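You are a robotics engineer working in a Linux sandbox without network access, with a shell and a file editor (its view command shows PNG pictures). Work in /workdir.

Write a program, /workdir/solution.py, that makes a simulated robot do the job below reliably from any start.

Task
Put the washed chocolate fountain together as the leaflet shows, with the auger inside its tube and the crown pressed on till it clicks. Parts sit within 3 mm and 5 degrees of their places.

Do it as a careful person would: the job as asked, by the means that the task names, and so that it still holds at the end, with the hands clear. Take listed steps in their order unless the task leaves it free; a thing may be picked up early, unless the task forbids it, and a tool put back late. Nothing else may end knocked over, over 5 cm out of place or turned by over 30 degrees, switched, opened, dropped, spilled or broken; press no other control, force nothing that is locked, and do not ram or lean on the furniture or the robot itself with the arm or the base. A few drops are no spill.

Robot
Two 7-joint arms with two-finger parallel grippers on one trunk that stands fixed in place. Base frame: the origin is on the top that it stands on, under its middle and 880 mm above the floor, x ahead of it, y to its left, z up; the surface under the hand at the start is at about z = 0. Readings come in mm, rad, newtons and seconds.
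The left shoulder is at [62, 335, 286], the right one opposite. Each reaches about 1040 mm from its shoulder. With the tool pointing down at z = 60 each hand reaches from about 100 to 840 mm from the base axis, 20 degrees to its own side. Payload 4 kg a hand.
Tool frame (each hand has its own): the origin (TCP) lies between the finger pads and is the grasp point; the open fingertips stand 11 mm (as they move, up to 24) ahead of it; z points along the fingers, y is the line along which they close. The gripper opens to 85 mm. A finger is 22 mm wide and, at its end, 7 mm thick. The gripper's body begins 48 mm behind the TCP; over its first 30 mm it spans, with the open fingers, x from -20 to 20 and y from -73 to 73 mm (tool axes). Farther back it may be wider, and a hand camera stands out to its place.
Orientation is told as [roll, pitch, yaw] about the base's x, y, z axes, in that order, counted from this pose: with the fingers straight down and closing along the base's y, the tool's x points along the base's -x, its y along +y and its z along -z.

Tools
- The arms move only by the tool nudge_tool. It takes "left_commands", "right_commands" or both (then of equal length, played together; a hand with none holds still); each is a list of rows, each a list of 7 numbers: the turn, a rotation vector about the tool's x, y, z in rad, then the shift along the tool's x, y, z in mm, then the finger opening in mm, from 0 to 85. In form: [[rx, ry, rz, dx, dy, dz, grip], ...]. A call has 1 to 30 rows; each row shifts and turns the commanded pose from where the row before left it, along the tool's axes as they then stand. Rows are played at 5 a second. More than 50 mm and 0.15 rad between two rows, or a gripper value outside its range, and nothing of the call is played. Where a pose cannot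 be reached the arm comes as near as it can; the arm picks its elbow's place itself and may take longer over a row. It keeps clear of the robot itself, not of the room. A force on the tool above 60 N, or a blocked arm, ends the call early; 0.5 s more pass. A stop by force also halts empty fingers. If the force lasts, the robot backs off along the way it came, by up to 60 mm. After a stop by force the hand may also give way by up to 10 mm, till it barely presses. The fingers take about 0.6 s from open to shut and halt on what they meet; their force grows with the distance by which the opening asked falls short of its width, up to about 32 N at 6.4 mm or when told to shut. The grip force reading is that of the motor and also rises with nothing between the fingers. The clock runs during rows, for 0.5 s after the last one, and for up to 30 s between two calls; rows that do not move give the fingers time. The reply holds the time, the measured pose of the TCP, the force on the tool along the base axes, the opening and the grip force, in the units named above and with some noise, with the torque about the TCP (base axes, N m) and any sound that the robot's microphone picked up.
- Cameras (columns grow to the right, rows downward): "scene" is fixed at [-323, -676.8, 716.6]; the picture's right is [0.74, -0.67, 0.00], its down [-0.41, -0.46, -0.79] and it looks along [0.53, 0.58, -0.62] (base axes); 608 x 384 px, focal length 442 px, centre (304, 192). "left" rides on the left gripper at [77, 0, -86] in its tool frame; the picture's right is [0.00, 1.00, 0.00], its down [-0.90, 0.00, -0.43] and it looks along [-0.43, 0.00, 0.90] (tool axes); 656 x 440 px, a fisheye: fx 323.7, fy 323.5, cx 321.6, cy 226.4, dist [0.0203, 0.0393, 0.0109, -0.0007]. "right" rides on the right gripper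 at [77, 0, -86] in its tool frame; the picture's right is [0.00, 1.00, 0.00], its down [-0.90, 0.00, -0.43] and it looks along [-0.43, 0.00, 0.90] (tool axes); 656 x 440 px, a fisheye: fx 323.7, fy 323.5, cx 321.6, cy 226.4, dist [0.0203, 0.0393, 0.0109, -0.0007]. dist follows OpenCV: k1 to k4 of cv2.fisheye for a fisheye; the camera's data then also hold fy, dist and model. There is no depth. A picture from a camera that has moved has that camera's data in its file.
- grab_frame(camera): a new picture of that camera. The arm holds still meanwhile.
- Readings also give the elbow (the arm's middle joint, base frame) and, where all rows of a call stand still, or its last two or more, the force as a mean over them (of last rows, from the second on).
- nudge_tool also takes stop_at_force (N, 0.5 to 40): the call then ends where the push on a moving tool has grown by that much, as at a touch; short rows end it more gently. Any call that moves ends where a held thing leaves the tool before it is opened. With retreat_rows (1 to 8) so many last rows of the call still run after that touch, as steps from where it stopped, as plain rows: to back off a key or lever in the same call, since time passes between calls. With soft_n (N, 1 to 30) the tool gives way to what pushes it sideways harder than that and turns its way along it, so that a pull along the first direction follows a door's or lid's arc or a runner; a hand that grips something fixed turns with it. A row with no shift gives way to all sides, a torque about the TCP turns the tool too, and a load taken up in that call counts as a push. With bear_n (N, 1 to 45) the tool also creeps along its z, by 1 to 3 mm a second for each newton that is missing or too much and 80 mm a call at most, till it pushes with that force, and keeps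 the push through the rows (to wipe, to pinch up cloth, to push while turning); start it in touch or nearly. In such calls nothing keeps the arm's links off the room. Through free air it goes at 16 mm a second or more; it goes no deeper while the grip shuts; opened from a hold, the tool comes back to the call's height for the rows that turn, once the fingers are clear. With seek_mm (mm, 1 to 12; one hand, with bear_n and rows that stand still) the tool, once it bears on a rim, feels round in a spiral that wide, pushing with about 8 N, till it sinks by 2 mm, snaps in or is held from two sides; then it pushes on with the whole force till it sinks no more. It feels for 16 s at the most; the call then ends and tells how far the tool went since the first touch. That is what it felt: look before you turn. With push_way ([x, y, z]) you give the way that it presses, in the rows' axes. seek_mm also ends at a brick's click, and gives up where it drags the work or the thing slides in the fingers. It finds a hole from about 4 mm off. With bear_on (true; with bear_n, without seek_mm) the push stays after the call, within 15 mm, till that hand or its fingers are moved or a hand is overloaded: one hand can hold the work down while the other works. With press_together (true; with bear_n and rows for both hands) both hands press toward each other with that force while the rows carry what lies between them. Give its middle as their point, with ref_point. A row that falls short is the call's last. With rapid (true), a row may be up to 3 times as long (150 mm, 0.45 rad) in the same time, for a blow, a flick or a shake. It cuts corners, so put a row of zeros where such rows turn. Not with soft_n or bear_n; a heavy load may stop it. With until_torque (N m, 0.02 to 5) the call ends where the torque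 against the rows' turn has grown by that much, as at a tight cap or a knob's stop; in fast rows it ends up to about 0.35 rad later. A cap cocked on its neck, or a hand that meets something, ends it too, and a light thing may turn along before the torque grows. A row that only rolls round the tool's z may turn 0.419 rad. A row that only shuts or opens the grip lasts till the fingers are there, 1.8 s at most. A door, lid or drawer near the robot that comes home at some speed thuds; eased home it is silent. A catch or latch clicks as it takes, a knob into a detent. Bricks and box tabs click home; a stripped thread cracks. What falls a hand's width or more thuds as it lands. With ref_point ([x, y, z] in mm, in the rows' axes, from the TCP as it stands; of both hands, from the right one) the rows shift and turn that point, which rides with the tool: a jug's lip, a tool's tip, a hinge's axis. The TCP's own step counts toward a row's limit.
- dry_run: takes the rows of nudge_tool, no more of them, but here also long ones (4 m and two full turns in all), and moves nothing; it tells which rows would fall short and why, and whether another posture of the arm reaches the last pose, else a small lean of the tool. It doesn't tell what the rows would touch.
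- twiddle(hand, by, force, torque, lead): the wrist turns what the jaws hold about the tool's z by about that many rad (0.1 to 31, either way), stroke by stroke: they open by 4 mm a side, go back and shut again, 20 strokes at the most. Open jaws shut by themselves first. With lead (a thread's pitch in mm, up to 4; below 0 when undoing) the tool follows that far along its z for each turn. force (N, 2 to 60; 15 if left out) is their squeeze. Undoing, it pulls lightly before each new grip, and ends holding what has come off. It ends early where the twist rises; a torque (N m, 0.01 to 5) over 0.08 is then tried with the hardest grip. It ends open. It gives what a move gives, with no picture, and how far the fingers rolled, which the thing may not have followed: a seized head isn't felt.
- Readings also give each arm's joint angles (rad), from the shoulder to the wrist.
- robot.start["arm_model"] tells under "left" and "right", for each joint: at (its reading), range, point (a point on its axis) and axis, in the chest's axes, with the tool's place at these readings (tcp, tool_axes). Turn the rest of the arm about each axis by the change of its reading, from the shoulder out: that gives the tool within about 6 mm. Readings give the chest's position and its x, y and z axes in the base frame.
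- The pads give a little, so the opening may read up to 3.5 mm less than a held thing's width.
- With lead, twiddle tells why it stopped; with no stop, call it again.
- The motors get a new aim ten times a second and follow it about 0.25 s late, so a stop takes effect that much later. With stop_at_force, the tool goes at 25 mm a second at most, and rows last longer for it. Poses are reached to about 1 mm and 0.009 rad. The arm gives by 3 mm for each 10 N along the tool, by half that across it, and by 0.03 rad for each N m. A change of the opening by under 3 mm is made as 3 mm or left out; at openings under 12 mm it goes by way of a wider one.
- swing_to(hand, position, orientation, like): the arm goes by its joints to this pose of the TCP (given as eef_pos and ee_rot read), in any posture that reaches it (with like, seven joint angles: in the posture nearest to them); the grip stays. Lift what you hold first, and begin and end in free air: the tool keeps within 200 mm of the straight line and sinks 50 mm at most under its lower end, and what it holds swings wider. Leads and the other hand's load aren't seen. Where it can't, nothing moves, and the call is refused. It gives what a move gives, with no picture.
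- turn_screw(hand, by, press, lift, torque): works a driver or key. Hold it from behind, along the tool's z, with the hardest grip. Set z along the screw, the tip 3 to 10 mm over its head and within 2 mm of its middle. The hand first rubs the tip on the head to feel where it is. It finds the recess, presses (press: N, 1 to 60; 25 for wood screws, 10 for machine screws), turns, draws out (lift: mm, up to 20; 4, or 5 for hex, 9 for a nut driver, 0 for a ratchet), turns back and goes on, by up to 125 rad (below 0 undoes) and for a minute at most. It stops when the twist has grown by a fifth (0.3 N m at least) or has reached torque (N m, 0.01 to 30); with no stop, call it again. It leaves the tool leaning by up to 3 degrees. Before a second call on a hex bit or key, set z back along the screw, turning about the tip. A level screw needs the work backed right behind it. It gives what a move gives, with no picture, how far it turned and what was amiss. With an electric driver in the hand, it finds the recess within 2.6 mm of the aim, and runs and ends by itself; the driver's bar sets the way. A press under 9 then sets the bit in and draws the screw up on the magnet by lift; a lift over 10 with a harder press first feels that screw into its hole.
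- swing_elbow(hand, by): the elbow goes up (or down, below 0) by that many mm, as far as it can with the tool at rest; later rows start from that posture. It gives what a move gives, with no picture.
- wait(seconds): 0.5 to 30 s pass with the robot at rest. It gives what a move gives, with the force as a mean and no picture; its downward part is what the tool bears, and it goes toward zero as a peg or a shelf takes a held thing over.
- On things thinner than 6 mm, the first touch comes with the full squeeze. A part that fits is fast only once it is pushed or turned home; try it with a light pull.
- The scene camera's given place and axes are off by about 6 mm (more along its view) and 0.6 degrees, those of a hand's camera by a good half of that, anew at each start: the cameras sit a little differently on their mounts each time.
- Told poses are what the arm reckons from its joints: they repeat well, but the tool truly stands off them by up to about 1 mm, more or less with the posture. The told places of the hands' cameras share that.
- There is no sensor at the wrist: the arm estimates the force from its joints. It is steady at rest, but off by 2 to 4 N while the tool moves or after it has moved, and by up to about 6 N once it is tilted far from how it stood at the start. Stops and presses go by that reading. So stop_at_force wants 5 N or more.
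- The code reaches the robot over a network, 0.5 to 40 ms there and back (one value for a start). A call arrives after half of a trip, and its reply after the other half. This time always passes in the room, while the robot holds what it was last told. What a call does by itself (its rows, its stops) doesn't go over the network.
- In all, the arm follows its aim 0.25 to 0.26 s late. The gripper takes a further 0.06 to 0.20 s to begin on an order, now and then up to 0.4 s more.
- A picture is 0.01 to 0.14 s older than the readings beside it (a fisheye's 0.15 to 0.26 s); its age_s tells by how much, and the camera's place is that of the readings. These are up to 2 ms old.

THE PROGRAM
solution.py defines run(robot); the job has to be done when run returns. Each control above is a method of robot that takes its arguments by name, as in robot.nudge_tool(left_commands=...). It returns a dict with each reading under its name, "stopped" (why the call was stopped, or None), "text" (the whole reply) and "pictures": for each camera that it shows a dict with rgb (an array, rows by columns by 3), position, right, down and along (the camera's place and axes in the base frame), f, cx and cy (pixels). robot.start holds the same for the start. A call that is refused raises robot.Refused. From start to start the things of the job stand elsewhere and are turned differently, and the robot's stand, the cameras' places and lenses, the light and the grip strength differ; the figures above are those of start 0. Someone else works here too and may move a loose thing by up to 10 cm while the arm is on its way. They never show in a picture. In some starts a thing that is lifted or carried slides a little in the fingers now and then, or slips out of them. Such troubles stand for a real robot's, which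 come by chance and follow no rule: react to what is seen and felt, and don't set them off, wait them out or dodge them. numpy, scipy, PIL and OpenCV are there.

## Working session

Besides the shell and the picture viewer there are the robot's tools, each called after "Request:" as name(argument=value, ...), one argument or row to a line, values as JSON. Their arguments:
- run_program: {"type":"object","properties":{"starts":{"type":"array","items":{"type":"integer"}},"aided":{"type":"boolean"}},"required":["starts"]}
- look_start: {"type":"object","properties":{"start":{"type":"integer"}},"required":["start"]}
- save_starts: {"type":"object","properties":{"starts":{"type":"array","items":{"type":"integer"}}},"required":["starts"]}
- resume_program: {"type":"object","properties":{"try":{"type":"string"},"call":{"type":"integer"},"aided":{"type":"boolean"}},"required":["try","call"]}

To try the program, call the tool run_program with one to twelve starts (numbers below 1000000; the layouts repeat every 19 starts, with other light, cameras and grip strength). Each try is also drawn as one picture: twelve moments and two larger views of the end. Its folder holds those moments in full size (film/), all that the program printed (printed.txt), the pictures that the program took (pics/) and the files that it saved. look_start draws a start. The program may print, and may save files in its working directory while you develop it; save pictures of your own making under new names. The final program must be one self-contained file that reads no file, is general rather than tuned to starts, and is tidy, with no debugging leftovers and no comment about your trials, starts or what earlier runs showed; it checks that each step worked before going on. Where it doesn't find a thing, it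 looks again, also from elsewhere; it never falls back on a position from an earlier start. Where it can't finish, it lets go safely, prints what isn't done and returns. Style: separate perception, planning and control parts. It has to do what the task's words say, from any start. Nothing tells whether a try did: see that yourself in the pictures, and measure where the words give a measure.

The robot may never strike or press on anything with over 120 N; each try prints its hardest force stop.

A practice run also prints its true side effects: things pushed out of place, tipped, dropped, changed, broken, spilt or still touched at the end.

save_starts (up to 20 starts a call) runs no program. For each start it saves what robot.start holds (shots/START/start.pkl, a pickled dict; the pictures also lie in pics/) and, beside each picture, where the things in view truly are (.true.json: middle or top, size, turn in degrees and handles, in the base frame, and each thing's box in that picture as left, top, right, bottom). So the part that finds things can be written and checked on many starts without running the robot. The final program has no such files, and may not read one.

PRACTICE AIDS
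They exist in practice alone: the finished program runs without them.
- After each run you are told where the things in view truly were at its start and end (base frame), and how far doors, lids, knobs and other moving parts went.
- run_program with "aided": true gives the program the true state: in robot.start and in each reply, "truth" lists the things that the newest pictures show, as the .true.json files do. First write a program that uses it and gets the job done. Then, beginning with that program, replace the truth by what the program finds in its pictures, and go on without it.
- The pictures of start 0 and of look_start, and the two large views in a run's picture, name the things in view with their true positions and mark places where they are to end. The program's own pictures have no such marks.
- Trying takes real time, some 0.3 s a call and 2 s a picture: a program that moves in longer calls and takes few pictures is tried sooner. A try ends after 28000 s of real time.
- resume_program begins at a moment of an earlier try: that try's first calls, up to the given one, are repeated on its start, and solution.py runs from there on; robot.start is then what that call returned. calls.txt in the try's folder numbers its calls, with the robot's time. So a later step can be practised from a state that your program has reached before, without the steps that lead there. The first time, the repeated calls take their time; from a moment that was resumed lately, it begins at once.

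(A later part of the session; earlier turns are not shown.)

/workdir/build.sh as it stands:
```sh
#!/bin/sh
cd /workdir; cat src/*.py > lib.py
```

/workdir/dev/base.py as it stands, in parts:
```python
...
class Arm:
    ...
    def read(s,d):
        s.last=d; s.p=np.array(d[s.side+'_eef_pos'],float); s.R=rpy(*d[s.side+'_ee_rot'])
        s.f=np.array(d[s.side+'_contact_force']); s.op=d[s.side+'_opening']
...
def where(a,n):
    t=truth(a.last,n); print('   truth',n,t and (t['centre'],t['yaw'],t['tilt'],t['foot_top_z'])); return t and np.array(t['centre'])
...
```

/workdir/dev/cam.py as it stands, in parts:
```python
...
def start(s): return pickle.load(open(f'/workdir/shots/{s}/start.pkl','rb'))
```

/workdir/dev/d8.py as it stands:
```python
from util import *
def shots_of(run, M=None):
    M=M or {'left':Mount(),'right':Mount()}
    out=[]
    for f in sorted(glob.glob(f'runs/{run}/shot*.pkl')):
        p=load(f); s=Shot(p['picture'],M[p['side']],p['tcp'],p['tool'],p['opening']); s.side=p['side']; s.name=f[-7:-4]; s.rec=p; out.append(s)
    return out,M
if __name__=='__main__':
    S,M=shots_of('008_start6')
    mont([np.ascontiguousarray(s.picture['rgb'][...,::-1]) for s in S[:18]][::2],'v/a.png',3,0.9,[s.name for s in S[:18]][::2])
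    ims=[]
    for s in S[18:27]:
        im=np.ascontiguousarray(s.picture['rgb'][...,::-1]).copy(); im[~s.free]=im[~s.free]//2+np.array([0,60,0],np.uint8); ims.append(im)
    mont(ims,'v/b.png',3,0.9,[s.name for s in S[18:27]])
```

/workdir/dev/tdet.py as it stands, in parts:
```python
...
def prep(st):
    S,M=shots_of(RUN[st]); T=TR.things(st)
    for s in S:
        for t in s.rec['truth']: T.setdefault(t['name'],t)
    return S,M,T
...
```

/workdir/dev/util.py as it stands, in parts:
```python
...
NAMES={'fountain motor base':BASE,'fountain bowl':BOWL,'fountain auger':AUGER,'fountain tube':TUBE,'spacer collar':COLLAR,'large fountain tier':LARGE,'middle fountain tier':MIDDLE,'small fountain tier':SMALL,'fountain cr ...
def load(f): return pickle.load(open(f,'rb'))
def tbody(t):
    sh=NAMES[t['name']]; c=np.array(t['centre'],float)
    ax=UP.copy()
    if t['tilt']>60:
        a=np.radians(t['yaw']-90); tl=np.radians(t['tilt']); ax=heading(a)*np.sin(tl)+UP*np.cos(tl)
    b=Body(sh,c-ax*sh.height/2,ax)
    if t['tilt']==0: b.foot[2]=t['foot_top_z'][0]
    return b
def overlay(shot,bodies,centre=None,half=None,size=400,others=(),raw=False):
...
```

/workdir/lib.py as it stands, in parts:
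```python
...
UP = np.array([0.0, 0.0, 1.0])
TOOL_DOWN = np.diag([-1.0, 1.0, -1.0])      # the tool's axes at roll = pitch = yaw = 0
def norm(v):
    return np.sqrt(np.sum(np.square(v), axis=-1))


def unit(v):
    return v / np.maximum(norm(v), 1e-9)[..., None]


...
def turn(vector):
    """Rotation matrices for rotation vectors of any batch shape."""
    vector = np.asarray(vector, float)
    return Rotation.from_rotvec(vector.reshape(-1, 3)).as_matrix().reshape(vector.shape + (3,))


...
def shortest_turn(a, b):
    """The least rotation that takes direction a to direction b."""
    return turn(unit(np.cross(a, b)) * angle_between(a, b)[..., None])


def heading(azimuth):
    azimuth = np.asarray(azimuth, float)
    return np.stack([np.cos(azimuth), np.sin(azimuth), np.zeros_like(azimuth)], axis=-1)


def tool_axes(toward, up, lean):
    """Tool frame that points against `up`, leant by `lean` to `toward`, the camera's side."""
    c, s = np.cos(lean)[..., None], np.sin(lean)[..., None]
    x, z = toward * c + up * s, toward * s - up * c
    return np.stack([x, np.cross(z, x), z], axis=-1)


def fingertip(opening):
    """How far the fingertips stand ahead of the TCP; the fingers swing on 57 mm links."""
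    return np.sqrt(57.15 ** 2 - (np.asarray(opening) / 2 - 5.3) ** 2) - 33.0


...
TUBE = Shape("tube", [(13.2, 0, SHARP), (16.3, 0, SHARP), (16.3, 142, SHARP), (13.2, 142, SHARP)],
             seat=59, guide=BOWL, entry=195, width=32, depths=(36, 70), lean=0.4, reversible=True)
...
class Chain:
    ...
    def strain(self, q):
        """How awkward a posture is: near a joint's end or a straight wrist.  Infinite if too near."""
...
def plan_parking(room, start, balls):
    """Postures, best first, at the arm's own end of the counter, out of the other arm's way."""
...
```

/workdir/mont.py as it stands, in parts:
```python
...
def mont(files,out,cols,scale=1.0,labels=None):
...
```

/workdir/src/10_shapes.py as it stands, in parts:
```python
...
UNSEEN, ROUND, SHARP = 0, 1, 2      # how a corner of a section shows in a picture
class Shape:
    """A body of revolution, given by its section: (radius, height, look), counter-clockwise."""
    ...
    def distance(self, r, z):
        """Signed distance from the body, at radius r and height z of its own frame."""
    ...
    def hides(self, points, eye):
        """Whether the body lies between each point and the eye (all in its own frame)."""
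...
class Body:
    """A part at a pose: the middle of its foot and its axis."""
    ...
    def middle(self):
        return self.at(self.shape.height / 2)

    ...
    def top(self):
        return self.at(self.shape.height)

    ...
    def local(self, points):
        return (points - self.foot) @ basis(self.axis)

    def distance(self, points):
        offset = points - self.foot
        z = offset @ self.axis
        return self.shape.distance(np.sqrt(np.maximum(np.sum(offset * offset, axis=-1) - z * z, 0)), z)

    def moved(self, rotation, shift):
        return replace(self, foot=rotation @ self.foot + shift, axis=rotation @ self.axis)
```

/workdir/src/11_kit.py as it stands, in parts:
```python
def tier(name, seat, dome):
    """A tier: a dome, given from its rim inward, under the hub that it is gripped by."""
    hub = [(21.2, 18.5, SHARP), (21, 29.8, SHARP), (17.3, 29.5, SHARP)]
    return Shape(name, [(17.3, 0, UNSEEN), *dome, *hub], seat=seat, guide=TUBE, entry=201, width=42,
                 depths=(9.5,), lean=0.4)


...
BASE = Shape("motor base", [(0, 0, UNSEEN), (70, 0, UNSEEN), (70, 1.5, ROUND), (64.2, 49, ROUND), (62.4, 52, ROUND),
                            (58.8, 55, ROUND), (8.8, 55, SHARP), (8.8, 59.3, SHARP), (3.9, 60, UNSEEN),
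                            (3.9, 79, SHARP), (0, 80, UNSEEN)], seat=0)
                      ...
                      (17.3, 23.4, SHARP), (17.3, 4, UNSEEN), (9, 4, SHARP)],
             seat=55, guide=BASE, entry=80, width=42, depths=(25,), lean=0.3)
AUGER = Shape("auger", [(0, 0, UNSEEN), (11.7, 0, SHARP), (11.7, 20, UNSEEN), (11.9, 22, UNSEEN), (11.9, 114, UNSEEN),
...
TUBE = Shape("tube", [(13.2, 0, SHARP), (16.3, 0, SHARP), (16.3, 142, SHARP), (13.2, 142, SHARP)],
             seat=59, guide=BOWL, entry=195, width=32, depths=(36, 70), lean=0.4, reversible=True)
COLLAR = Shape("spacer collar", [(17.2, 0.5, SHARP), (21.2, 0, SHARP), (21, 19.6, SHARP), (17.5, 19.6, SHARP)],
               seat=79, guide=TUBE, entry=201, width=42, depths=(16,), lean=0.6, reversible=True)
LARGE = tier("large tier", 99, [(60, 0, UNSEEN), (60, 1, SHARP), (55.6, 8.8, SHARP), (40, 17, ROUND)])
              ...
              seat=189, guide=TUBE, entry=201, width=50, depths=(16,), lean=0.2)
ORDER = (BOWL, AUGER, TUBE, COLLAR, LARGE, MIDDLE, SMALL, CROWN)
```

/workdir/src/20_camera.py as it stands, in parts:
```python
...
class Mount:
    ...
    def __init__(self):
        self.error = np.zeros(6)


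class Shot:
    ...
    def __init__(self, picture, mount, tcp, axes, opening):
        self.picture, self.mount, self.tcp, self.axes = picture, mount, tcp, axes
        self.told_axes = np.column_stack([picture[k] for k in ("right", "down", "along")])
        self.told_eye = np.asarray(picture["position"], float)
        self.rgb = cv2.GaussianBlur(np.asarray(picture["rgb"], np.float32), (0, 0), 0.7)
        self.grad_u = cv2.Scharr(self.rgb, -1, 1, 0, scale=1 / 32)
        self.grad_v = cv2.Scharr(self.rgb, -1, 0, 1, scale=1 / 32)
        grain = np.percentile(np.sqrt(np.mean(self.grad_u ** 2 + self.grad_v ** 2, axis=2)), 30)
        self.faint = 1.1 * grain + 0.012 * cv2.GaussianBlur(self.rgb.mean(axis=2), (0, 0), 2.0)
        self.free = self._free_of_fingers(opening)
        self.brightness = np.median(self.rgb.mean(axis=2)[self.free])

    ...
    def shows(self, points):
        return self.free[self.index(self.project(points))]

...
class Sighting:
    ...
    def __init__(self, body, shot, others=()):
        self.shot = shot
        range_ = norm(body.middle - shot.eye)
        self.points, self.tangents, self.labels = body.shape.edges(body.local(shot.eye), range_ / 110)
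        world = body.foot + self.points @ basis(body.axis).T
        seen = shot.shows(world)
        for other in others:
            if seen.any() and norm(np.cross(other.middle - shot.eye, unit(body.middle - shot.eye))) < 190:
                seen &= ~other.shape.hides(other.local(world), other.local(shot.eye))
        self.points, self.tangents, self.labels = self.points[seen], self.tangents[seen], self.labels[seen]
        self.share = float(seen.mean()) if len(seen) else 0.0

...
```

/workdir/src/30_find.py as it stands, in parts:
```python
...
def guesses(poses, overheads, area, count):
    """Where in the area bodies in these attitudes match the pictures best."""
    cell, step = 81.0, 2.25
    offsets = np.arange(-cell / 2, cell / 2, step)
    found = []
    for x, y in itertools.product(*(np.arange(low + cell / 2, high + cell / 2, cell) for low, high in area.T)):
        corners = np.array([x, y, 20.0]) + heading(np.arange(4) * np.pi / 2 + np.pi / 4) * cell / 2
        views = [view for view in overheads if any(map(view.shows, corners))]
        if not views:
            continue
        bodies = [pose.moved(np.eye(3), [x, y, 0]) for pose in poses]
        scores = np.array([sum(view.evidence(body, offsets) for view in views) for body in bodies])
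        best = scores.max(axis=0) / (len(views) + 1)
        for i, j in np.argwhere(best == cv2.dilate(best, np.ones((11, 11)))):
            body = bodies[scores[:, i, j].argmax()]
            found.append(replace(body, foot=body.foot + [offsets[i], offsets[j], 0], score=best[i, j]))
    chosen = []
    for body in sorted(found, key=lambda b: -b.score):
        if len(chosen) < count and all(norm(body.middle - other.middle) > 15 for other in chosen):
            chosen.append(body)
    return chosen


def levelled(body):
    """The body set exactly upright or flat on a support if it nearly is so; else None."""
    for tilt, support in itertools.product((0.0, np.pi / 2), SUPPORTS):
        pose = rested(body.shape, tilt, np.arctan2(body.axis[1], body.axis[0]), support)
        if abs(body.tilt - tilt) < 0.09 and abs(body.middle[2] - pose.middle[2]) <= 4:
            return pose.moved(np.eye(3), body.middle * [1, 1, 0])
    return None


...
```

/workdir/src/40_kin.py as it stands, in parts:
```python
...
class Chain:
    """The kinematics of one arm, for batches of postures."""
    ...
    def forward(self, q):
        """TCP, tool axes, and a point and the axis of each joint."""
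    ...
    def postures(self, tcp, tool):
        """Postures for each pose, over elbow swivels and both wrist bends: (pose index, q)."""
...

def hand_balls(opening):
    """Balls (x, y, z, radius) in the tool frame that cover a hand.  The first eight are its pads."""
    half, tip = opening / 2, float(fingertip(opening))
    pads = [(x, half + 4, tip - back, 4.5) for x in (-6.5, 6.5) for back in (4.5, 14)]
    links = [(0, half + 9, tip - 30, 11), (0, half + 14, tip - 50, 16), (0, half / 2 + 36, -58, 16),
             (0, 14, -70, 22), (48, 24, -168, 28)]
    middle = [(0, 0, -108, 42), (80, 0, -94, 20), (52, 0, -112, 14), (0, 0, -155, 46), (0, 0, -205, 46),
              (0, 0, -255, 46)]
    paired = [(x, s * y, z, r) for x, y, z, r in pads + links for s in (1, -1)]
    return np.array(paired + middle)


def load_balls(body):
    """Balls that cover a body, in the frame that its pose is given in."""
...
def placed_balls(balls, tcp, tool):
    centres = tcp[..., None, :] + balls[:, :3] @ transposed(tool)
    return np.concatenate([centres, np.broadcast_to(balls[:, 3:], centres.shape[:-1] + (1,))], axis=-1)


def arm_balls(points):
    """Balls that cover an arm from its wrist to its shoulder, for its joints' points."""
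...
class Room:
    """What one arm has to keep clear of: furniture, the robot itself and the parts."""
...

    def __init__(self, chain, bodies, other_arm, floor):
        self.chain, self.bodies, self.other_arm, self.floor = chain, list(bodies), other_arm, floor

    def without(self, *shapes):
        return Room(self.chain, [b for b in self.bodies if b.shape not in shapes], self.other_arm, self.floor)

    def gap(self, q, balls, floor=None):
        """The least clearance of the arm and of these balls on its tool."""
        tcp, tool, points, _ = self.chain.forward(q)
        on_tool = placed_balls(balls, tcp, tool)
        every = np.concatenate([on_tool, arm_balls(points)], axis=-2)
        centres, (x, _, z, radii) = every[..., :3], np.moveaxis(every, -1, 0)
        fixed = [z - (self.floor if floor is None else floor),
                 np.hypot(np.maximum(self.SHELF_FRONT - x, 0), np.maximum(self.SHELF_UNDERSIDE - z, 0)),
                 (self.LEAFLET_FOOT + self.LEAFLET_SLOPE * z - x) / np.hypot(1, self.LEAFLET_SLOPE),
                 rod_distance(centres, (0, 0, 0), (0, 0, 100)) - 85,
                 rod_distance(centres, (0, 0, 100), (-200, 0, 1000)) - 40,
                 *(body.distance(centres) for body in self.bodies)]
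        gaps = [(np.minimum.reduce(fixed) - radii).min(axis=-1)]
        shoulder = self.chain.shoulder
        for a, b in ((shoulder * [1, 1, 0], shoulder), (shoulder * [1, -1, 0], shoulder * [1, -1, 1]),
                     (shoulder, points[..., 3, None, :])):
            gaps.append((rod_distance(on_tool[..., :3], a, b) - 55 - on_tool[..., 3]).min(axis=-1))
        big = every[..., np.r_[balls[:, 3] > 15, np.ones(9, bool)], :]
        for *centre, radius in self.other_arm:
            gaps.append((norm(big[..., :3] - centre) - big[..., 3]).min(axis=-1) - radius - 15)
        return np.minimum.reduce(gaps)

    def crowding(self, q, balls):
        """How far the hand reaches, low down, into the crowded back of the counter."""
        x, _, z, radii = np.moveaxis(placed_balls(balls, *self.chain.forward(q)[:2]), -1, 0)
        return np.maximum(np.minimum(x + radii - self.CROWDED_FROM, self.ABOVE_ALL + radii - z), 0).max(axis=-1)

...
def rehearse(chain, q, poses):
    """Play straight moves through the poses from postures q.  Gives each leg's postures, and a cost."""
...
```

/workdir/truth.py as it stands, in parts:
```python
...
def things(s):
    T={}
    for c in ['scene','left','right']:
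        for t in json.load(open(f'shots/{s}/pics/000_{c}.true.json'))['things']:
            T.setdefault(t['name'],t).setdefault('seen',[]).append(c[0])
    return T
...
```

```bash
cd /workdir; python - <<'EOF'
import re
def sub(f,a,b,n=1):
    s=open(f).read(); assert a in s,(f,a); open(f,'w').write(s.replace(a,b) if n==0 else s.replace(a,b,n))
sub('src/10_shapes.py','''        return replace(self, foot=rotation @ self.foot + shift, axis=rotation @ self.axis)
''','''        return replace(self, foot=rotation @ self.foot + shift, axis=rotation @ self.axis)

    def shifted(self, shift):
        return replace(self, foot=self.foot + shift)

    def flipped(self):
        return replace(self, foot=self.top, axis=-self.axis)

    def in_tool(self, tcp, tool):
        return self.moved(tool.T, -tcp @ tool)
''')
sub('src/11_kit.py','depths=(16,), lean=0.6, reversible=True','depths=(11,), lean=1.05, reversible=True')
sub('src/11_kit.py','depths=(25,), lean=0.3','depths=(25,), lean=0.2')
sub('src/11_kit.py','depths=(36, 70)','depths=(36, 64)')
sub('src/11_kit.py','ORDER = (','''BEAKER = Shape("beaker", [(0, 0, UNSEEN), (36, 0, SHARP), (45, 110, SHARP), (43, 110, UNSEEN), (34, 3, UNSEEN),
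                          (0, 3, UNSEEN)])
ORDER = (''')
sub('src/20_camera.py','''        self.brightness = np''','''        self.carried = []                            # what the hand held, and so hid
        self.brightness = np''')
sub('src/20_camera.py','for other in others:\n            if seen.any()','for other in [*others, *shot.carried]:\n            if seen.any()')
sub('src/30_find.py','pose.moved(np.eye(3), [x, y, 0])','pose.shifted([x, y, 0])')
sub('src/30_find.py','pose.moved(np.eye(3), body.middle * [1, 1, 0])','pose.shifted(body.middle * [1, 1, 0])')
sub('src/40_kin.py','''    def __init__(self, chain, bodies, other_arm, floor):
        self.chain, self.bodies, self.other_arm, self.floor = chain, list(bodies), other_arm, floor

    def without(self, *shapes):
        return Room(self.chain, [b for b in self.bodies if b.shape not in shapes], self.other_arm, self.floor)

    def gap(self, q, balls, floor=None):''','''    def __init__(self, chain, bodies, other_arm):
        self.chain, self.bodies, self.other_arm = chain, list(bodies), other_arm

    def without(self, *shapes):
        return Room(self.chain, [b for b in self.bodies if b.shape not in shapes], self.other_arm)

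    def gap(self, q, balls, floor=ABOVE_ALL):''')
sub('src/40_kin.py','z - (self.floor if floor is None else floor),','z - floor,')
sub('src/40_kin.py','''"""Balls (x, y, z, radius) in the tool frame that cover a hand.  The first eight are its pads."""''','''"""Balls (x, y, z, radius) in the tool frame that cover a hand, its FINGERS first."""''')
sub('src/40_kin.py','def hand_balls(','FINGERS = 12\n\n\ndef hand_balls(')
EOF
cat > src/46_transfer.py <<'EOF'


LEANS = (0.0, 0.2, 0.4, 0.6, 0.85, 1.05)
AZIMUTHS = np.radians(np.arange(0, 360, 15))
SPARE_OPENING = 20.0                             # the open fingers stand this much wider than a part
TRAVEL_HEIGHT = Room.ABOVE_ALL + 18


def raised(tcp, tool, balls, height=TRAVEL_HEIGHT):
    """The pose lifted, if need be, till all these balls are above the height."""
    z, radii = np.moveaxis(placed_balls(balls, tcp, tool)[..., 2:], -1, 0)
    return tcp + UP * np.maximum(height - (z - radii).min(axis=-1), 0)[..., None], tool


def clearance(bodies, balls):
    """The least distance of these placed balls from the bodies."""
    gaps = [(body.distance(balls[..., :3]) - balls[..., 3]).min(axis=-1) for body in bodies]
    return np.minimum.reduce([np.full(balls.shape[:-2], np.inf), *gaps])


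@dataclass
class Grasp:
    """A way to take a part: the camera's side, the hand's lean, how far down the pads reach."""
    body: Body
    toward: np.ndarray
    lean: float
    depth: float

    def pose(self, back=0.0):
        """The tool's pose at the grip, or drawn back from it along the fingers."""
        axis = self.body.axis
        toward = unit(self.toward - axis * (self.toward @ axis)[..., None])
        tool = tool_axes(toward, axis, np.full(toward.shape[:-1], self.lean))
        c, s = np.cos(self.lean), max(np.sin(self.lean), 1e-6)
        rise = 0.35 * self.depth
        inside = (min(22 * c, rise * c / s) - min(30 * s, rise * s / c)) / 2
        if self.body.tilt > 1:
            inside = max(inside, 22 * c - 8)         # the pads end 8 mm under a lying part's axis
        lowest_corner = self.body.top - self.depth * axis - inside * toward
        return lowest_corner - tool @ [-11.0, 0.0, fingertip(self.body.shape.width) + back], tool

    @property
    def stand_offs(self):
        """How far back the hand takes its first and its last look at the part."""
        last = 22 + min(self.depth / np.cos(self.lean), 38)
        return last + 75, last


@dataclass
class Site:
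    """Where a part's foot is to be, the height where it first meets something, and what it goes on."""
    foot: np.ndarray
    entry: float
    stack: list

    def at(self, height):
        return self.foot + UP * (np.asarray(height, float)[..., None] - self.foot[2])

    @property
    def above(self):
        return self.at(max(self.entry + 18, TRAVEL_HEIGHT))

    @property
    def clear_height(self):
        return max([TRAVEL_HEIGHT] + [body.top[2] + 25 for body in self.stack])


def carrying_pose(held, foot, like):
    """The pose, near the axes `like`, that stands a held part upright with its foot here."""
    tool = shortest_turn(like @ held.axis, UP) @ like
    return foot - tool @ held.foot, tool


def lowest_reach(held, site):
    """How low a held part's foot can go before the hand itself would meet the stack."""
    heights = np.linspace(site.entry, site.foot[2], 60)
    balls = placed_balls(hand_balls(held.shape.width)[FINGERS:], *carrying_pose(held, site.at(heights), TOOL_DOWN))
    return heights[max(np.cumprod(clearance(site.stack, balls) > 6).sum() - 1, 0)]


def path_cost(room, legs, balls):
    """What it costs to take a hand low along these postures: infinite if it could meet something."""
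    q = np.concatenate(legs)
    gap = room.gap(q, balls[FINGERS:], Room.ABOVE_FLAT).min(axis=0)
    fingers = placed_balls(balls[:FINGERS], *room.chain.forward(q)[:2])
    gap = np.minimum(gap, clearance(room.bodies, fingers).min(axis=0))
    on_counter = (fingers[..., 2] - fingers[..., 3]).min(axis=(0, 2)) < 3
    cost = 0.004 * np.maximum(28 - gap, 0) ** 2 + 0.015 * room.crowding(q, balls).max(axis=0)
    return np.where((gap < 3) | on_counter, np.inf, cost)


def plan_placing(room, start, held, site, aside=np.zeros(3)):
    """Postures, best first, from which a held part can be put on the site; and their costs.

    They stand off from over the site by `aside`, in the tool's axes.
    """
    empty = hand_balls(held.shape.width + SPARE_OPENING)
    tcp, tool = carrying_pose(held, site.above, turn(UP * AZIMUTHS[:, None]) @ TOOL_DOWN)
    index, q = room.chain.postures(tcp + tool @ aside, tool)
    laden = np.vstack([hand_balls(held.shape.width), load_balls(held)])
    usable = room.gap(q, laden) > 10
    index, q = index[usable], q[usable]
    if not len(q):
        return q, np.zeros(0)
    tcp, tool = tcp[index], tool[index]
    drop = lowest_reach(held, site) - site.foot[2]
    down = tcp - site.above + site.foot + drop * UP, tool
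    legs, cost = rehearse(room.chain, q, [(tcp, tool), down, raised(*down, empty, site.clear_height + 15)])
    cost += path_cost(room.without(*(body.shape for body in site.stack)), legs, empty)
    cost += 0.03 * drop + (0 if start is None else 0.25 * norm(q - start))
    order = np.argsort(cost)[:np.isfinite(cost).sum()]
    return q[order], cost[order]


def plan_pick(room, start, body, site):
    """Ways to take a loose part so that it can be put on the site: (cost, posture, grasp), best first."""
    shape, ways = body.shape, []
    room, empty = room.without(shape), hand_balls(shape.width + SPARE_OPENING)
    ends = [body, body.flipped()] if shape.reversible and body.tilt > 1 else [body]
    for lean, depth, end in itertools.product(sorted(LEANS, key=lambda a: abs(a - shape.lean)), shape.depths, ends):
        dislike = 2.5 * abs(lean - shape.lean) + 0.3 * shape.depths.index(depth)
        if ways and dislike + 1 > min(way[0] for way in ways):
            continue
        downhill = unit(np.cross(end.axis, np.cross(end.axis, UP + [1e-3, 0, 0])))
        grasp = Grasp(end, turn(end.axis * AZIMUTHS[:, None]) @ downhill, lean, depth)
        tcp, tool = grasp.pose()
        first_look = grasp.pose(grasp.stand_offs[0])
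        index, q = room.chain.postures(*raised(*first_look, empty))
        usable = (tool[index, 2, 2] < -0.42) & (room.gap(q, empty) > 10)
        usable &= clearance([end], placed_balls(empty, tcp, tool))[index] > 0.5
        index, q = index[usable], q[usable]
        if not len(q):
            continue
        held = end.in_tool(tcp[0], tool[0])
        grip = tcp[index], tool[index]
        legs, cost = rehearse(room.chain, q, [(first_look[0][index], grip[1]), grip, raised(*grip, load_balls(held))])
        cost += path_cost(room, legs, empty) + 0.15 * norm(q - start) + dislike
        if not np.isfinite(cost).any():
            continue
        placings, placing_costs = plan_placing(room, None, held, site)
        if len(placings):
            cost += (placing_costs + 0.25 * norm(placings - legs[-1][-1][:, None])).min(axis=1)
            ways += [(cost[i], q[i], replace(grasp, toward=grasp.toward[index[i]]))
                     for i in np.flatnonzero(np.isfinite(cost))]
    return sorted(ways, key=lambda way: way[0])


def side_steps(shot, held, site, guide):
    """Steps aside from over the site, in the tool's axes, best first, to see the guide past a load."""
    tcp, tool = carrying_pose(held, site.above, TOOL_DOWN)
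    steps = np.vstack([np.zeros(3), *(r * heading(AZIMUTHS[::2]) for r in (50, 70, 95, 130, 180, 240))])
    rim = guide.top + heading(AZIMUTHS) * (guide.shape.radius + 7)
    points = ((rim - steps[:, None] - tcp) @ tool).reshape(-1, 3)
    eye = (shot.eye - shot.tcp) @ shot.axes
    seen = shot.shows(shot.tcp + points @ shot.axes.T) & ~held.shape.hides(held.local(points), held.local(eye))
    worth = seen.reshape(len(steps), -1).mean(axis=1) - 0.0015 * norm(steps)
    return steps[np.argsort(-worth)] @ tool
EOF
./build.sh; cat > dev/tplan.py <<'EOF'
from util import *
import sys
def setup(st):
    d=load(f'shots/{st}/start.pkl'); T=TR.things(st)
    C={s:Chain(d['arm_model'][s],np.array(d['chest position']),np.array(d['chest axes'])) for s in ('left','right')}
    B={NAMES[n]:tbody(t) for n,t in T.items() if n in NAMES}
    return d,C,B,T
if __name__=='__main__':
  for st in map(int,sys.argv[1:]):
    d,C,B,T=setup(st)
    if len(B)<9: print(st,'missing',[s.name for s in ORDER if s not in B])
    q={s:plan_parking(Room(C[s],[],[]),np.array(d[s+'_joint angles']),hand_balls(85))[0] for s in C}
    def outline(s):
        tcp,tool,p,_=C[s].forward(q[s]); b=placed_balls(hand_balls(85),tcp,tool); return np.vstack([b[b[:,3]>15],arm_balls(p)])
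    stack=[B[BASE]]; line=f'{st}:'; t0=time.time()
    for sh in ORDER:
        site=Site(B[BASE].foot+sh.seat*UP,sh.entry,list(stack))
        if sh in B:
          side='left' if B[sh].middle[1]>0 else 'right'
          room=Room(C[side],list(B.values()),outline('left' if side=='right' else 'right'))
          w=plan_pick(room,q[side],B[sh],site)
          if w:
            g=w[0][2]; held=g.body.in_tool(*g.pose())
            line+=f' {sh.name[:3]} c{w[0][0]:.1f} l{g.lean} d{lowest_reach(held,site)-sh.seat:.0f} n{len(w)}|'
          else: line+=f' {sh.name[:3]} NONE|'
        B[sh]=Body(sh,site.foot); stack.append(B[sh])
    print(line,f'{time.time()-t0:.0f}s',flush=True)
EOF
(python dev/tplan.py 0 1 2 3 4 5 6 7 8 9 > /tmp/a.txt 2>&1 &  python dev/tplan.py 10 11 12 13 14 15 16 17 18 > /tmp/b.txt 2>&1; wait); cat /tmp/a.txt /tmp/b.txt
```

```text
0: bow c1.8 l0.4 d0 n17| aug c3.1 l0.6 d0 n39| tub c4.1 l1.05 d0 n9| spa c2.4 l0.85 d0 n45| lar c4.4 l0.85 d0 n39| mid c3.5 l0.6 d0 n13| sma c2.5 l0.6 d0 n18| cro c1.6 l0.2 d0 n18| 2s
1: bow c1.5 l0.2 d0 n13| aug c2.1 l0.4 d0 n62| tub c4.0 l0.85 d0 n36| spa c2.9 l0.85 d0 n55| lar c4.3 l0.85 d0 n28| mid c3.5 l0.6 d0 n18| sma c2.1 l0.6 d0 n12| cro c5.5 l1.05 d0 n3| 2s
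2: bow c2.3 l0.4 d0 n22| aug c3.0 l0.6 d0 n17| tub c1.6 l0.6 d0 n10| spa c2.4 l0.85 d0 n45| lar c4.2 l0.85 d0 n40| mid c3.4 l0.6 d0 n21| sma c2.0 l0.6 d0 n8| cro c3.3 l0.4 d0 n18| 2s
3: bow c2.0 l0.4 d0 n15| aug c3.2 l0.6 d0 n42| tub c2.3 l0.6 d0 n24| spa c2.6 l0.85 d0 n46| lar c4.6 l0.85 d0 n38| mid c3.6 l0.6 d0 n21| sma c2.5 l0.6 d0 n20| cro c1.8 l0.4 d0 n4| 2s
4: bow c1.8 l0.4 d0 n21| aug c2.1 l0.4 d0 n25| tub c3.5 l1.05 d0 n22| spa c2.4 l0.85 d0 n56| lar c2.9 l0.6 d0 n42| mid c2.7 l0.6 d0 n27| sma c2.7 l0.85 d0 n26| cro c2.1 l0.4 d0 n8| 3s
5: bow c2.6 l0.6 d0 n8| aug c1.3 l0.2 d0 n26| tub c3.6 l0.4 d0 n74| spa c2.7 l0.85 d0 n40| lar c3.3 l0.6 d0 n37| mid c1.3 l0.4 d0 n9| sma c1.4 l0.4 d0 n4| cro c1.5 l0.4 d0 n18| 2s
6: bow c1.1 l0.2 d0 n20| aug c1.6 l0.2 d0 n89| tub c3.1 l0.6 d0 n65| spa c2.5 l0.85 d0 n53| lar c2.9 l0.6 d0 n56| mid c2.9 l0.6 d0 n20| sma c2.5 l0.85 d0 n23| cro c1.7 l0.2 d0 n8| 2s
7: bow c1.5 l0.2 d0 n11| aug c1.9 l0.2 d0 n33| tub c3.8 l1.05 d0 n7| spa c3.0 l0.85 d0 n62| lar c3.5 l0.6 d0 n46| mid c2.3 l0.4 d0 n21| sma c2.3 l0.85 d0 n18| cro c2.1 l0.6 d0 n6| 2s
8: bow c2.0 l0.4 d0 n44| aug c2.0 l0.2 d0 n18| tub NONE| spa c2.4 l0.85 d0 n43| lar c3.3 l0.6 d0 n64| mid c4.2 l0.6 d0 n29| sma c2.1 l0.4 d0 n8| cro c2.3 l0.2 d0 n8| 2s
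9: bow c1.5 l0.2 d0 n11| aug c1.8 l0.2 d0 n82| tub c3.7 l0.6 d0 n62| spa c2.6 l0.85 d0 n45| lar c4.5 l0.85 d0 n43| mid c3.5 l0.6 d0 n23| sma c1.8 l0.4 d0 n9| cro c1.3 l0.2 d0 n11| 2s
10: bow c2.0 l0.4 d0 n23| aug c3.0 l0.6 d0 n30| tub c3.9 l0.85 d0 n53| spa c2.9 l0.85 d0 n51| lar c4.1 l0.85 d0 n39| mid c3.3 l0.6 d0 n19| sma c1.6 l0.6 d0 n10| cro c2.7 l0.2 d0 n27| 3s
11: bow c1.5 l0.2 d0 n13| aug c2.3 l0.6 d0 n37| tub NONE| spa c2.3 l0.85 d0 n38| lar c4.2 l0.85 d0 n40| mid c2.9 l0.6 d0 n27| sma c1.9 l0.6 d0 n8| cro c1.6 l0.2 d0 n16| 2s
12: bow NONE| aug c1.6 l0.2 d0 n35| tub c2.2 l0.6 d0 n45| spa c2.5 l1.05 d0 n43| lar c4.3 l0.6 d0 n40| mid c3.0 l0.6 d0 n29| sma c2.1 l0.6 d0 n17| cro c1.4 l0.2 d0 n12| 2s
13: bow c1.4 l0.2 d0 n17| aug c1.7 l0.2 d0 n75| tub c2.6 l0.4 d0 n92| spa c3.6 l0.6 d0 n52| lar c3.1 l0.4 d17 n63| mid c4.0 l0.6 d0 n44| sma c2.3 l0.6 d0 n21| cro c2.0 l0.2 d0 n10| 3s
14: bow c2.6 l0.4 d0 n20| aug c2.9 l0.6 d0 n28| tub c2.4 l0.6 d0 n66| spa c2.6 l0.85 d0 n47| lar c4.5 l0.85 d0 n39| mid c3.5 l0.6 d0 n20| sma c2.1 l0.6 d0 n16| cro c1.8 l0.4 d0 n9| 2s
15: bow c1.6 l0.4 d0 n17| aug c1.7 l0.2 d0 n87| tub c3.4 l0.6 d0 n68| spa c3.0 l0.85 d0 n48| lar c4.6 l0.85 d0 n42| mid c3.6 l0.6 d0 n18| sma c1.7 l0.6 d0 n8| cro c1.6 l0.2 d0 n14| 2s
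16: bow c1.7 l0.4 d0 n15| aug c2.0 l0.2 d0 n98| tub c4.6 l1.05 d0 n6| spa c2.5 l0.85 d0 n46| lar c3.9 l0.6 d0 n33| mid c3.3 l0.6 d0 n22| sma c2.2 l0.6 d0 n17| cro c1.4 l0.2 d0 n10| 2s
17: bow c1.9 l0.4 d0 n9| aug c4.3 l0.6 d0 n19| tub c2.6 l0.6 d0 n63| spa c2.3 l0.85 d0 n40| lar c4.3 l0.85 d0 n34| mid c2.8 l0.6 d0 n30| sma c1.9 l0.6 d0 n7| cro c1.8 l0.4 d0 n14| 2s
18: bow c1.6 l0.4 d0 n11| aug c2.2 l0.4 d0 n41| tub c2.5 l0.4 d0 n81| spa c2.7 l0.85 d0 n49| lar c4.2 l0.6 d0 n39| mid c3.0 l0.6 d0 n24| sma c2.0 l0.6 d0 n6| cro c1.1 l0.2 d0 n12| 2s
```

```bash
cd /workdir; cat > /tmp/t.py <<'EOF'
import sys; sys.path.insert(0,'/workdir/dev')
from tplan import *
for st in (8,11,7):
    d,C,B,T=setup(st); ch=C['right']; print(st,B[TUBE].foot,B[TUBE].axis)
    if st==8: print(ch.limits.T)
    for end in (B[TUBE],B[TUBE].flipped()):
      for lean in (0.85,1.05,-1.05):
        dn=unit(np.cross(end.axis, np.cross(end.axis, UP + [1e-3, 0, 0])))*np.sign(lean)
        tool=tool_axes(dn,end.axis,np.array(lean))[None]; tcp=(end.top-50*end.axis)[None]+[0,0,15]
        st0=ch.strain; ch.strain=lambda q: np.zeros(q.shape[:-1])
        i,q=ch.postures(tcp+[0,0,0],tool); ch.strain=st0
        print(lean,end.axis,len(q),[ (q[k].round(1).tolist(),ch.strain(q[k]).round(1)) for k in range(min(2,len(q)))], norm(tcp[0]-ch.hand*tool[0,:,2]-ch.shoulder).round())
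EOF
python /tmp/t.py
```

```text
8 [ 335.99 -371.65   16.  ] [ 0.42 -0.91  0.  ]
[[-3.05 -2.2  -3.05  0.03 -3.05 -2.04 -3.05]
 [ 3.05  2.2   3.05  2.53  3.05  2.04  3.05]]
0.85 [ 0.42 -0.91  0.  ] 10 [([-0.7, 0.9, 0.0, 1.6, -0.3, 1.2, -0.3], np.float64(0.0)), ([-0.7, 0.9, 0.0, 1.6, 2.8, -1.2, 2.9], np.float64(inf))] 505.0
1.05 [ 0.42 -0.91  0.  ] 10 [([-0.6, 0.8, 0.0, 1.8, -0.3, 1.0, -0.3], np.float64(0.0)), ([-0.6, 0.8, 0.0, 1.8, 2.8, -1.0, 2.8], np.float64(inf))] 460.0
-1.05 [ 0.42 -0.91  0.  ] 10 [([-0.6, 0.8, 0.0, 1.8, -0.3, 1.0, 2.8], np.float64(inf)), ([-0.6, 0.8, 0.0, 1.8, 2.8, -1.0, -0.3], np.float64(inf))] 460.0
0.85 [-0.42  0.91 -0.  ] 0 [] 236.0
1.05 [-0.42  0.91 -0.  ] 0 [] 240.0
-1.05 [-0.42  0.91 -0.  ] 0 [] 240.0
11 [ 348.24 -464.55   16.  ] [ 0.21 -0.98  0.  ]
0.85 [ 0.21 -0.98  0.  ] 10 [([-0.9, 1.0, 0.0, 1.5, -0.3, 1.3, -0.3], np.float64(0.0)), ([-0.9, 1.0, 0.0, 1.5, 2.8, -1.3, 2.8], np.float64(inf))] 546.0
1.05 [ 0.21 -0.98  0.  ] 10 [([-0.8, 0.9, 0.0, 1.6, -0.3, 1.1, -0.3], np.float64(0.0)), ([-0.8, 0.9, 0.0, 1.6, 2.9, -1.1, 2.8], np.float64(inf))] 502.0
-1.05 [ 0.21 -0.98  0.  ] 10 [([-0.8, 0.9, 0.0, 1.6, -0.3, 1.1, 2.8], np.float64(inf)), ([-0.8, 0.9, 0.0, 1.6, 2.9, -1.1, -0.3], np.float64(inf))] 502.0
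0.85 [-0.21  0.98 -0.  ] 10 [([0.1, 0.8, 0.0, 2.5, 1.9, 0.8, -0.2], np.float64(0.9)), ([0.1, 0.8, 0.0, 2.5, -1.2, -0.8, 2.9], np.float64(inf))] 258.0
1.05 [-0.21  0.98 -0.  ] 10 [([-0.1, 0.7, 0.0, 2.4, 1.9, 0.5, 0.0], np.float64(0.6)), ([-0.1, 0.7, 0.0, 2.4, -1.3, -0.5, -3.1], np.float64(inf))] 268.0
-1.05 [-0.21  0.98 -0.  ] 10 [([-0.1, 0.7, 0.0, 2.4, 1.9, 0.5, -3.1], np.float64(inf)), ([-0.1, 0.7, 0.0, 2.4, -1.3, -0.5, 0.0], np.float64(0.6))] 268.0
7 [ 307. -441.   17.] [ 0. -1.  0.]
0.85 [ 0. -1.  0.] 10 [([-1.0, 0.9, 0.0, 1.8, -0.4, 1.2, -0.3], np.float64(0.0)), ([-1.0, 0.9, 0.0, 1.8, 2.8, -1.2, 2.9], np.float64(inf))] 472.0
1.05 [ 0. -1.  0.] 10 [([-1.0, 0.8, 0.0, 1.9, -0.4, 0.9, -0.3], np.float64(0.0)), ([-1.0, 0.8, 0.0, 1.9, 2.8, -0.9, 2.8], np.float64(inf))] 430.0
-1.05 [ 0. -1.  0.] 10 [([-1.0, 0.8, 0.0, 1.9, -0.4, 0.9, 2.8], np.float64(inf)), ([-1.0, 0.8, 0.0, 1.9, 2.8, -0.9, -0.3], np.float64(inf))] 430.0
0.85 [-0.  1. -0.] 10 [([0.2, 0.8, 0.0, 2.5, 1.6, 0.7, -0.3], np.float64(inf)), ([0.2, 0.8, 0.0, 2.5, -1.5, -0.7, 2.9], np.float64(inf))] 253.0
1.05 [-0.  1. -0.] 10 [([-0.0, 0.7, 0.0, 2.5, 1.7, 0.5, -0.1], np.float64(inf)), ([-0.0, 0.7, 0.0, 2.5, -1.5, -0.5, 3.0], np.float64(inf))] 248.0
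-1.05 [-0.  1. -0.] 10 [([-0.0, 0.7, 0.0, 2.5, 1.7, 0.5, 3.0], np.float64(inf)), ([-0.0, 0.7, 0.0, 2.5, -1.5, -0.5, -0.1], np.float64(inf))] 248.0
```

```bash
cd /workdir; python - <<'EOF'
def sub(f,a,b,n=1):
    s=open(f).read(); assert a in s,(f,a); open(f,'w').write(s.replace(a,b) if n==0 else s.replace(a,b,n))
sub('src/46_transfer.py','0.85, 1.05)','0.85, 1.05, 1.3, 1.55)')
sub('src/11_kit.py','depths=(9.5,), lean=0.4','depths=(9.5,), lean=0.6')
sub('src/11_kit.py','depths=(11,), lean=1.05','depths=(11,), lean=0.95')
sub('src/40_kin.py','(0, 14, -70, 22), (48','(0, 14, -70, 22), (12, 8, -57, 9), (48')
sub('dev/tplan.py','''    return d,C,B,T''','''    off={4:(-50,50),6:(-50,50),7:(-50,50),13:(-50,50),5:(-50,-50),8:(0,100)}.get(st,(0,0))
    B[BEAKER]=Body(BEAKER,np.array([450.+off[0],-560+off[1],0]))
    return d,C,B,T''')
sub('dev/tplan.py',"if len(B)<9","if len(B)<10")
sub('dev/tplan.py','''          side='left' if B[sh].middle[1]>0 else 'right'
          room=Room(C[side],list(B.values()),outline('left' if side=='right' else 'right'))
          w=plan_pick(room,q[side],B[sh],site)
''','''          W={side:plan_pick(Room(C[side],list(B.values()),outline('left' if side=='right' else 'right')),q[side],B[sh],site) for side in C}
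          side=min(W,key=lambda s:W[s][0][0] if W[s] else 99); w=W[side]
''')
sub('dev/tplan.py',"{sh.name[:3]} c{w[0][0]:.1f} l{g.lean} d{lowest_reach(held,site)-sh.seat:.0f} n{len(w)}|","{sh.name[:3]} {side[0].upper()}{w[0][0]:.1f} l{g.lean}'+(f' d{lowest_reach(held,site)-sh.seat:.0f}' if lowest_reach(held,site)>sh.seat else '')+'|")
EOF
./build.sh; (python dev/tplan.py 0 1 2 3 4 5 6 7 8 9 > /tmp/a.txt 2>&1 &  python dev/tplan.py 10 11 12 13 14 15 16 17 18 > /tmp/b.txt 2>&1; wait); cat /tmp/a.txt /tmp/b.txt
python - <<'EOF'
import sys; sys.path.insert(0,'/workdir/dev')
from tdet import *
ims=[]
for st in (7,8,11,16):
    S,M,T=prep(st); s=[x for x in S if x.side=='right'][0]
    bk=T['beaker']; print(st,bk['centre'],bk['size'])
    ims.append(overlay(s,[Body(BEAKER,np.array(bk['centre'])*[1,1,0.])],centre=np.array(bk['centre'])+[-40,30,-20],half=150,size=500))
mont(ims,'v/a.png',2)
EOF
```

```text
0: bow L1.4 l0.2| aug L2.4 l0.6| tub R4.1 l1.05| spa R2.1 l0.85| lar R2.8 l0.6 d14| mid R1.9 l0.6| sma R1.0 l0.6| cro R0.8 l0.2| 3s
1: bow L1.1 l0.2| aug R2.1 l0.4| tub L3.3 l0.85| spa R2.2 l0.85| lar R2.9 l0.6 d14| mid R2.0 l0.6| sma R0.9 l0.6| cro R2.1 l0.2| 3s
2: bow L2.0 l0.2| aug L2.2 l0.6| tub R1.6 l0.6| spa L2.2 l0.85| lar R2.7 l0.6 d14| mid R1.8 l0.6| sma R0.9 l0.6| cro R1.5 l0.4| 3s
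3: bow L2.0 l0.4| aug L2.6 l0.6| tub L1.8 l0.6| spa R2.3 l0.85| lar R2.7 l0.6 d14| mid R1.9 l0.6| sma R0.9 l0.6| cro R1.2 l0.4| 3s
4: bow L1.1 l0.2| aug L1.6 l0.4| tub R3.5 l1.05| spa L2.1 l0.85| lar R2.0 l0.6 d14| mid R1.0 l0.6| sma R1.5 l0.6| cro R0.7 l0.2| 3s
5: bow L0.8 l0.2| aug R1.3 l0.2| tub L2.4 l0.4| spa R2.3 l0.85| lar R2.1 l0.6 d14| mid R1.1 l0.6| sma L0.8 l0.6| cro R0.8 l0.2| 3s
6: bow L1.1 l0.2| aug R1.6 l0.2| tub L2.1 l0.4| spa L2.3 l0.85| lar R2.1 l0.6 d14| mid R1.5 l0.6| sma R1.4 l0.6| cro R0.8 l0.2| 3s
7: bow L0.9 l0.2| aug L1.6 l0.4| tub R3.8 l1.05| spa R2.0 l0.85| lar R2.3 l0.6 d14| mid R1.2 l0.6| sma R1.5 l0.6| cro R1.0 l0.2| 3s
8: bow L2.0 l0.4| aug L1.6 l0.4| tub L4.5 l1.05| spa R2.2 l0.85| lar L3.2 l0.6 d14| mid R1.8 l0.6| sma R0.9 l0.6| cro R0.8 l0.2| 3s
9: bow L1.1 l0.2| aug L1.7 l0.4| tub L3.1 l0.6| spa L2.3 l0.85| lar R2.7 l0.6 d14| mid R1.9 l0.6| sma R0.9 l0.6| cro R0.9 l0.2| 4s
10: bow L1.4 l0.2| aug R3.0 l0.6| tub L3.0 l0.6| spa R2.1 l0.85| lar R2.6 l0.6 d14| mid R2.0 l0.6| sma R0.9 l0.6| cro R1.3 l0.2| 3s
11: bow L1.0 l0.2| aug R2.3 l0.6| tub NONE| spa R2.0 l0.85| lar R2.6 l0.6 d14| mid R1.8 l0.6| sma R1.1 l0.6| cro R0.7 l0.2| 3s
12: bow NONE| aug L1.6 l0.4| tub R2.2 l0.6| spa R2.1 l0.85| lar R2.7 l0.6 d14| mid R1.6 l0.6| sma R1.0 l0.6| cro R0.7 l0.2| 3s
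13: bow L1.0 l0.2| aug L1.7 l0.4| tub R2.9 l0.6| spa R2.5 l0.85| lar R2.6 l0.6 d14| mid R1.7 l0.6| sma R1.2 l0.6| cro R0.8 l0.2| 4s
14: bow L1.9 l0.4| aug L2.3 l0.6| tub L2.3 l0.6| spa R2.0 l0.85| lar R3.2 l0.6 d14| mid R2.2 l0.6| sma R1.2 l0.6| cro R1.5 l0.4| 3s
15: bow L1.0 l0.2| aug R1.7 l0.2| tub L2.0 l0.4| spa R2.2 l0.85| lar R2.6 l0.6 d14| mid R2.1 l0.6| sma R1.0 l0.6| cro R1.4 l0.2| 3s
16: bow L1.2 l0.2| aug L1.7 l0.4| tub R4.6 l1.05| spa R2.1 l0.85| lar R2.4 l0.6 d14| mid R1.7 l0.6| sma R1.0 l0.6| cro R0.7 l0.2| 3s
17: bow L1.2 l0.2| aug L2.7 l0.6| tub L1.8 l0.6| spa L2.0 l0.85| lar R2.7 l0.6 d14| mid R1.5 l0.6| sma R0.9 l0.6| cro R1.1 l0.2| 3s
18: bow L1.0 l0.2| aug L1.7 l0.4| tub R2.5 l0.4| spa R2.1 l0.85| lar R3.0 l0.6 d14| mid R1.7 l0.6| sma R1.0 l0.6| cro R0.8 l0.2| 3s
7 [400.0, -510.0, 55.0] [90.0, 90.0, 110.0]
8 [457.0, -478.0, 55.0] [90.0, 90.0, 110.0]
11 [450.0, -560.0, 55.0] [90.0, 90.0, 110.0]
16 [450.0, -560.0, 55.0] [90.0, 90.0, 110.0]
```

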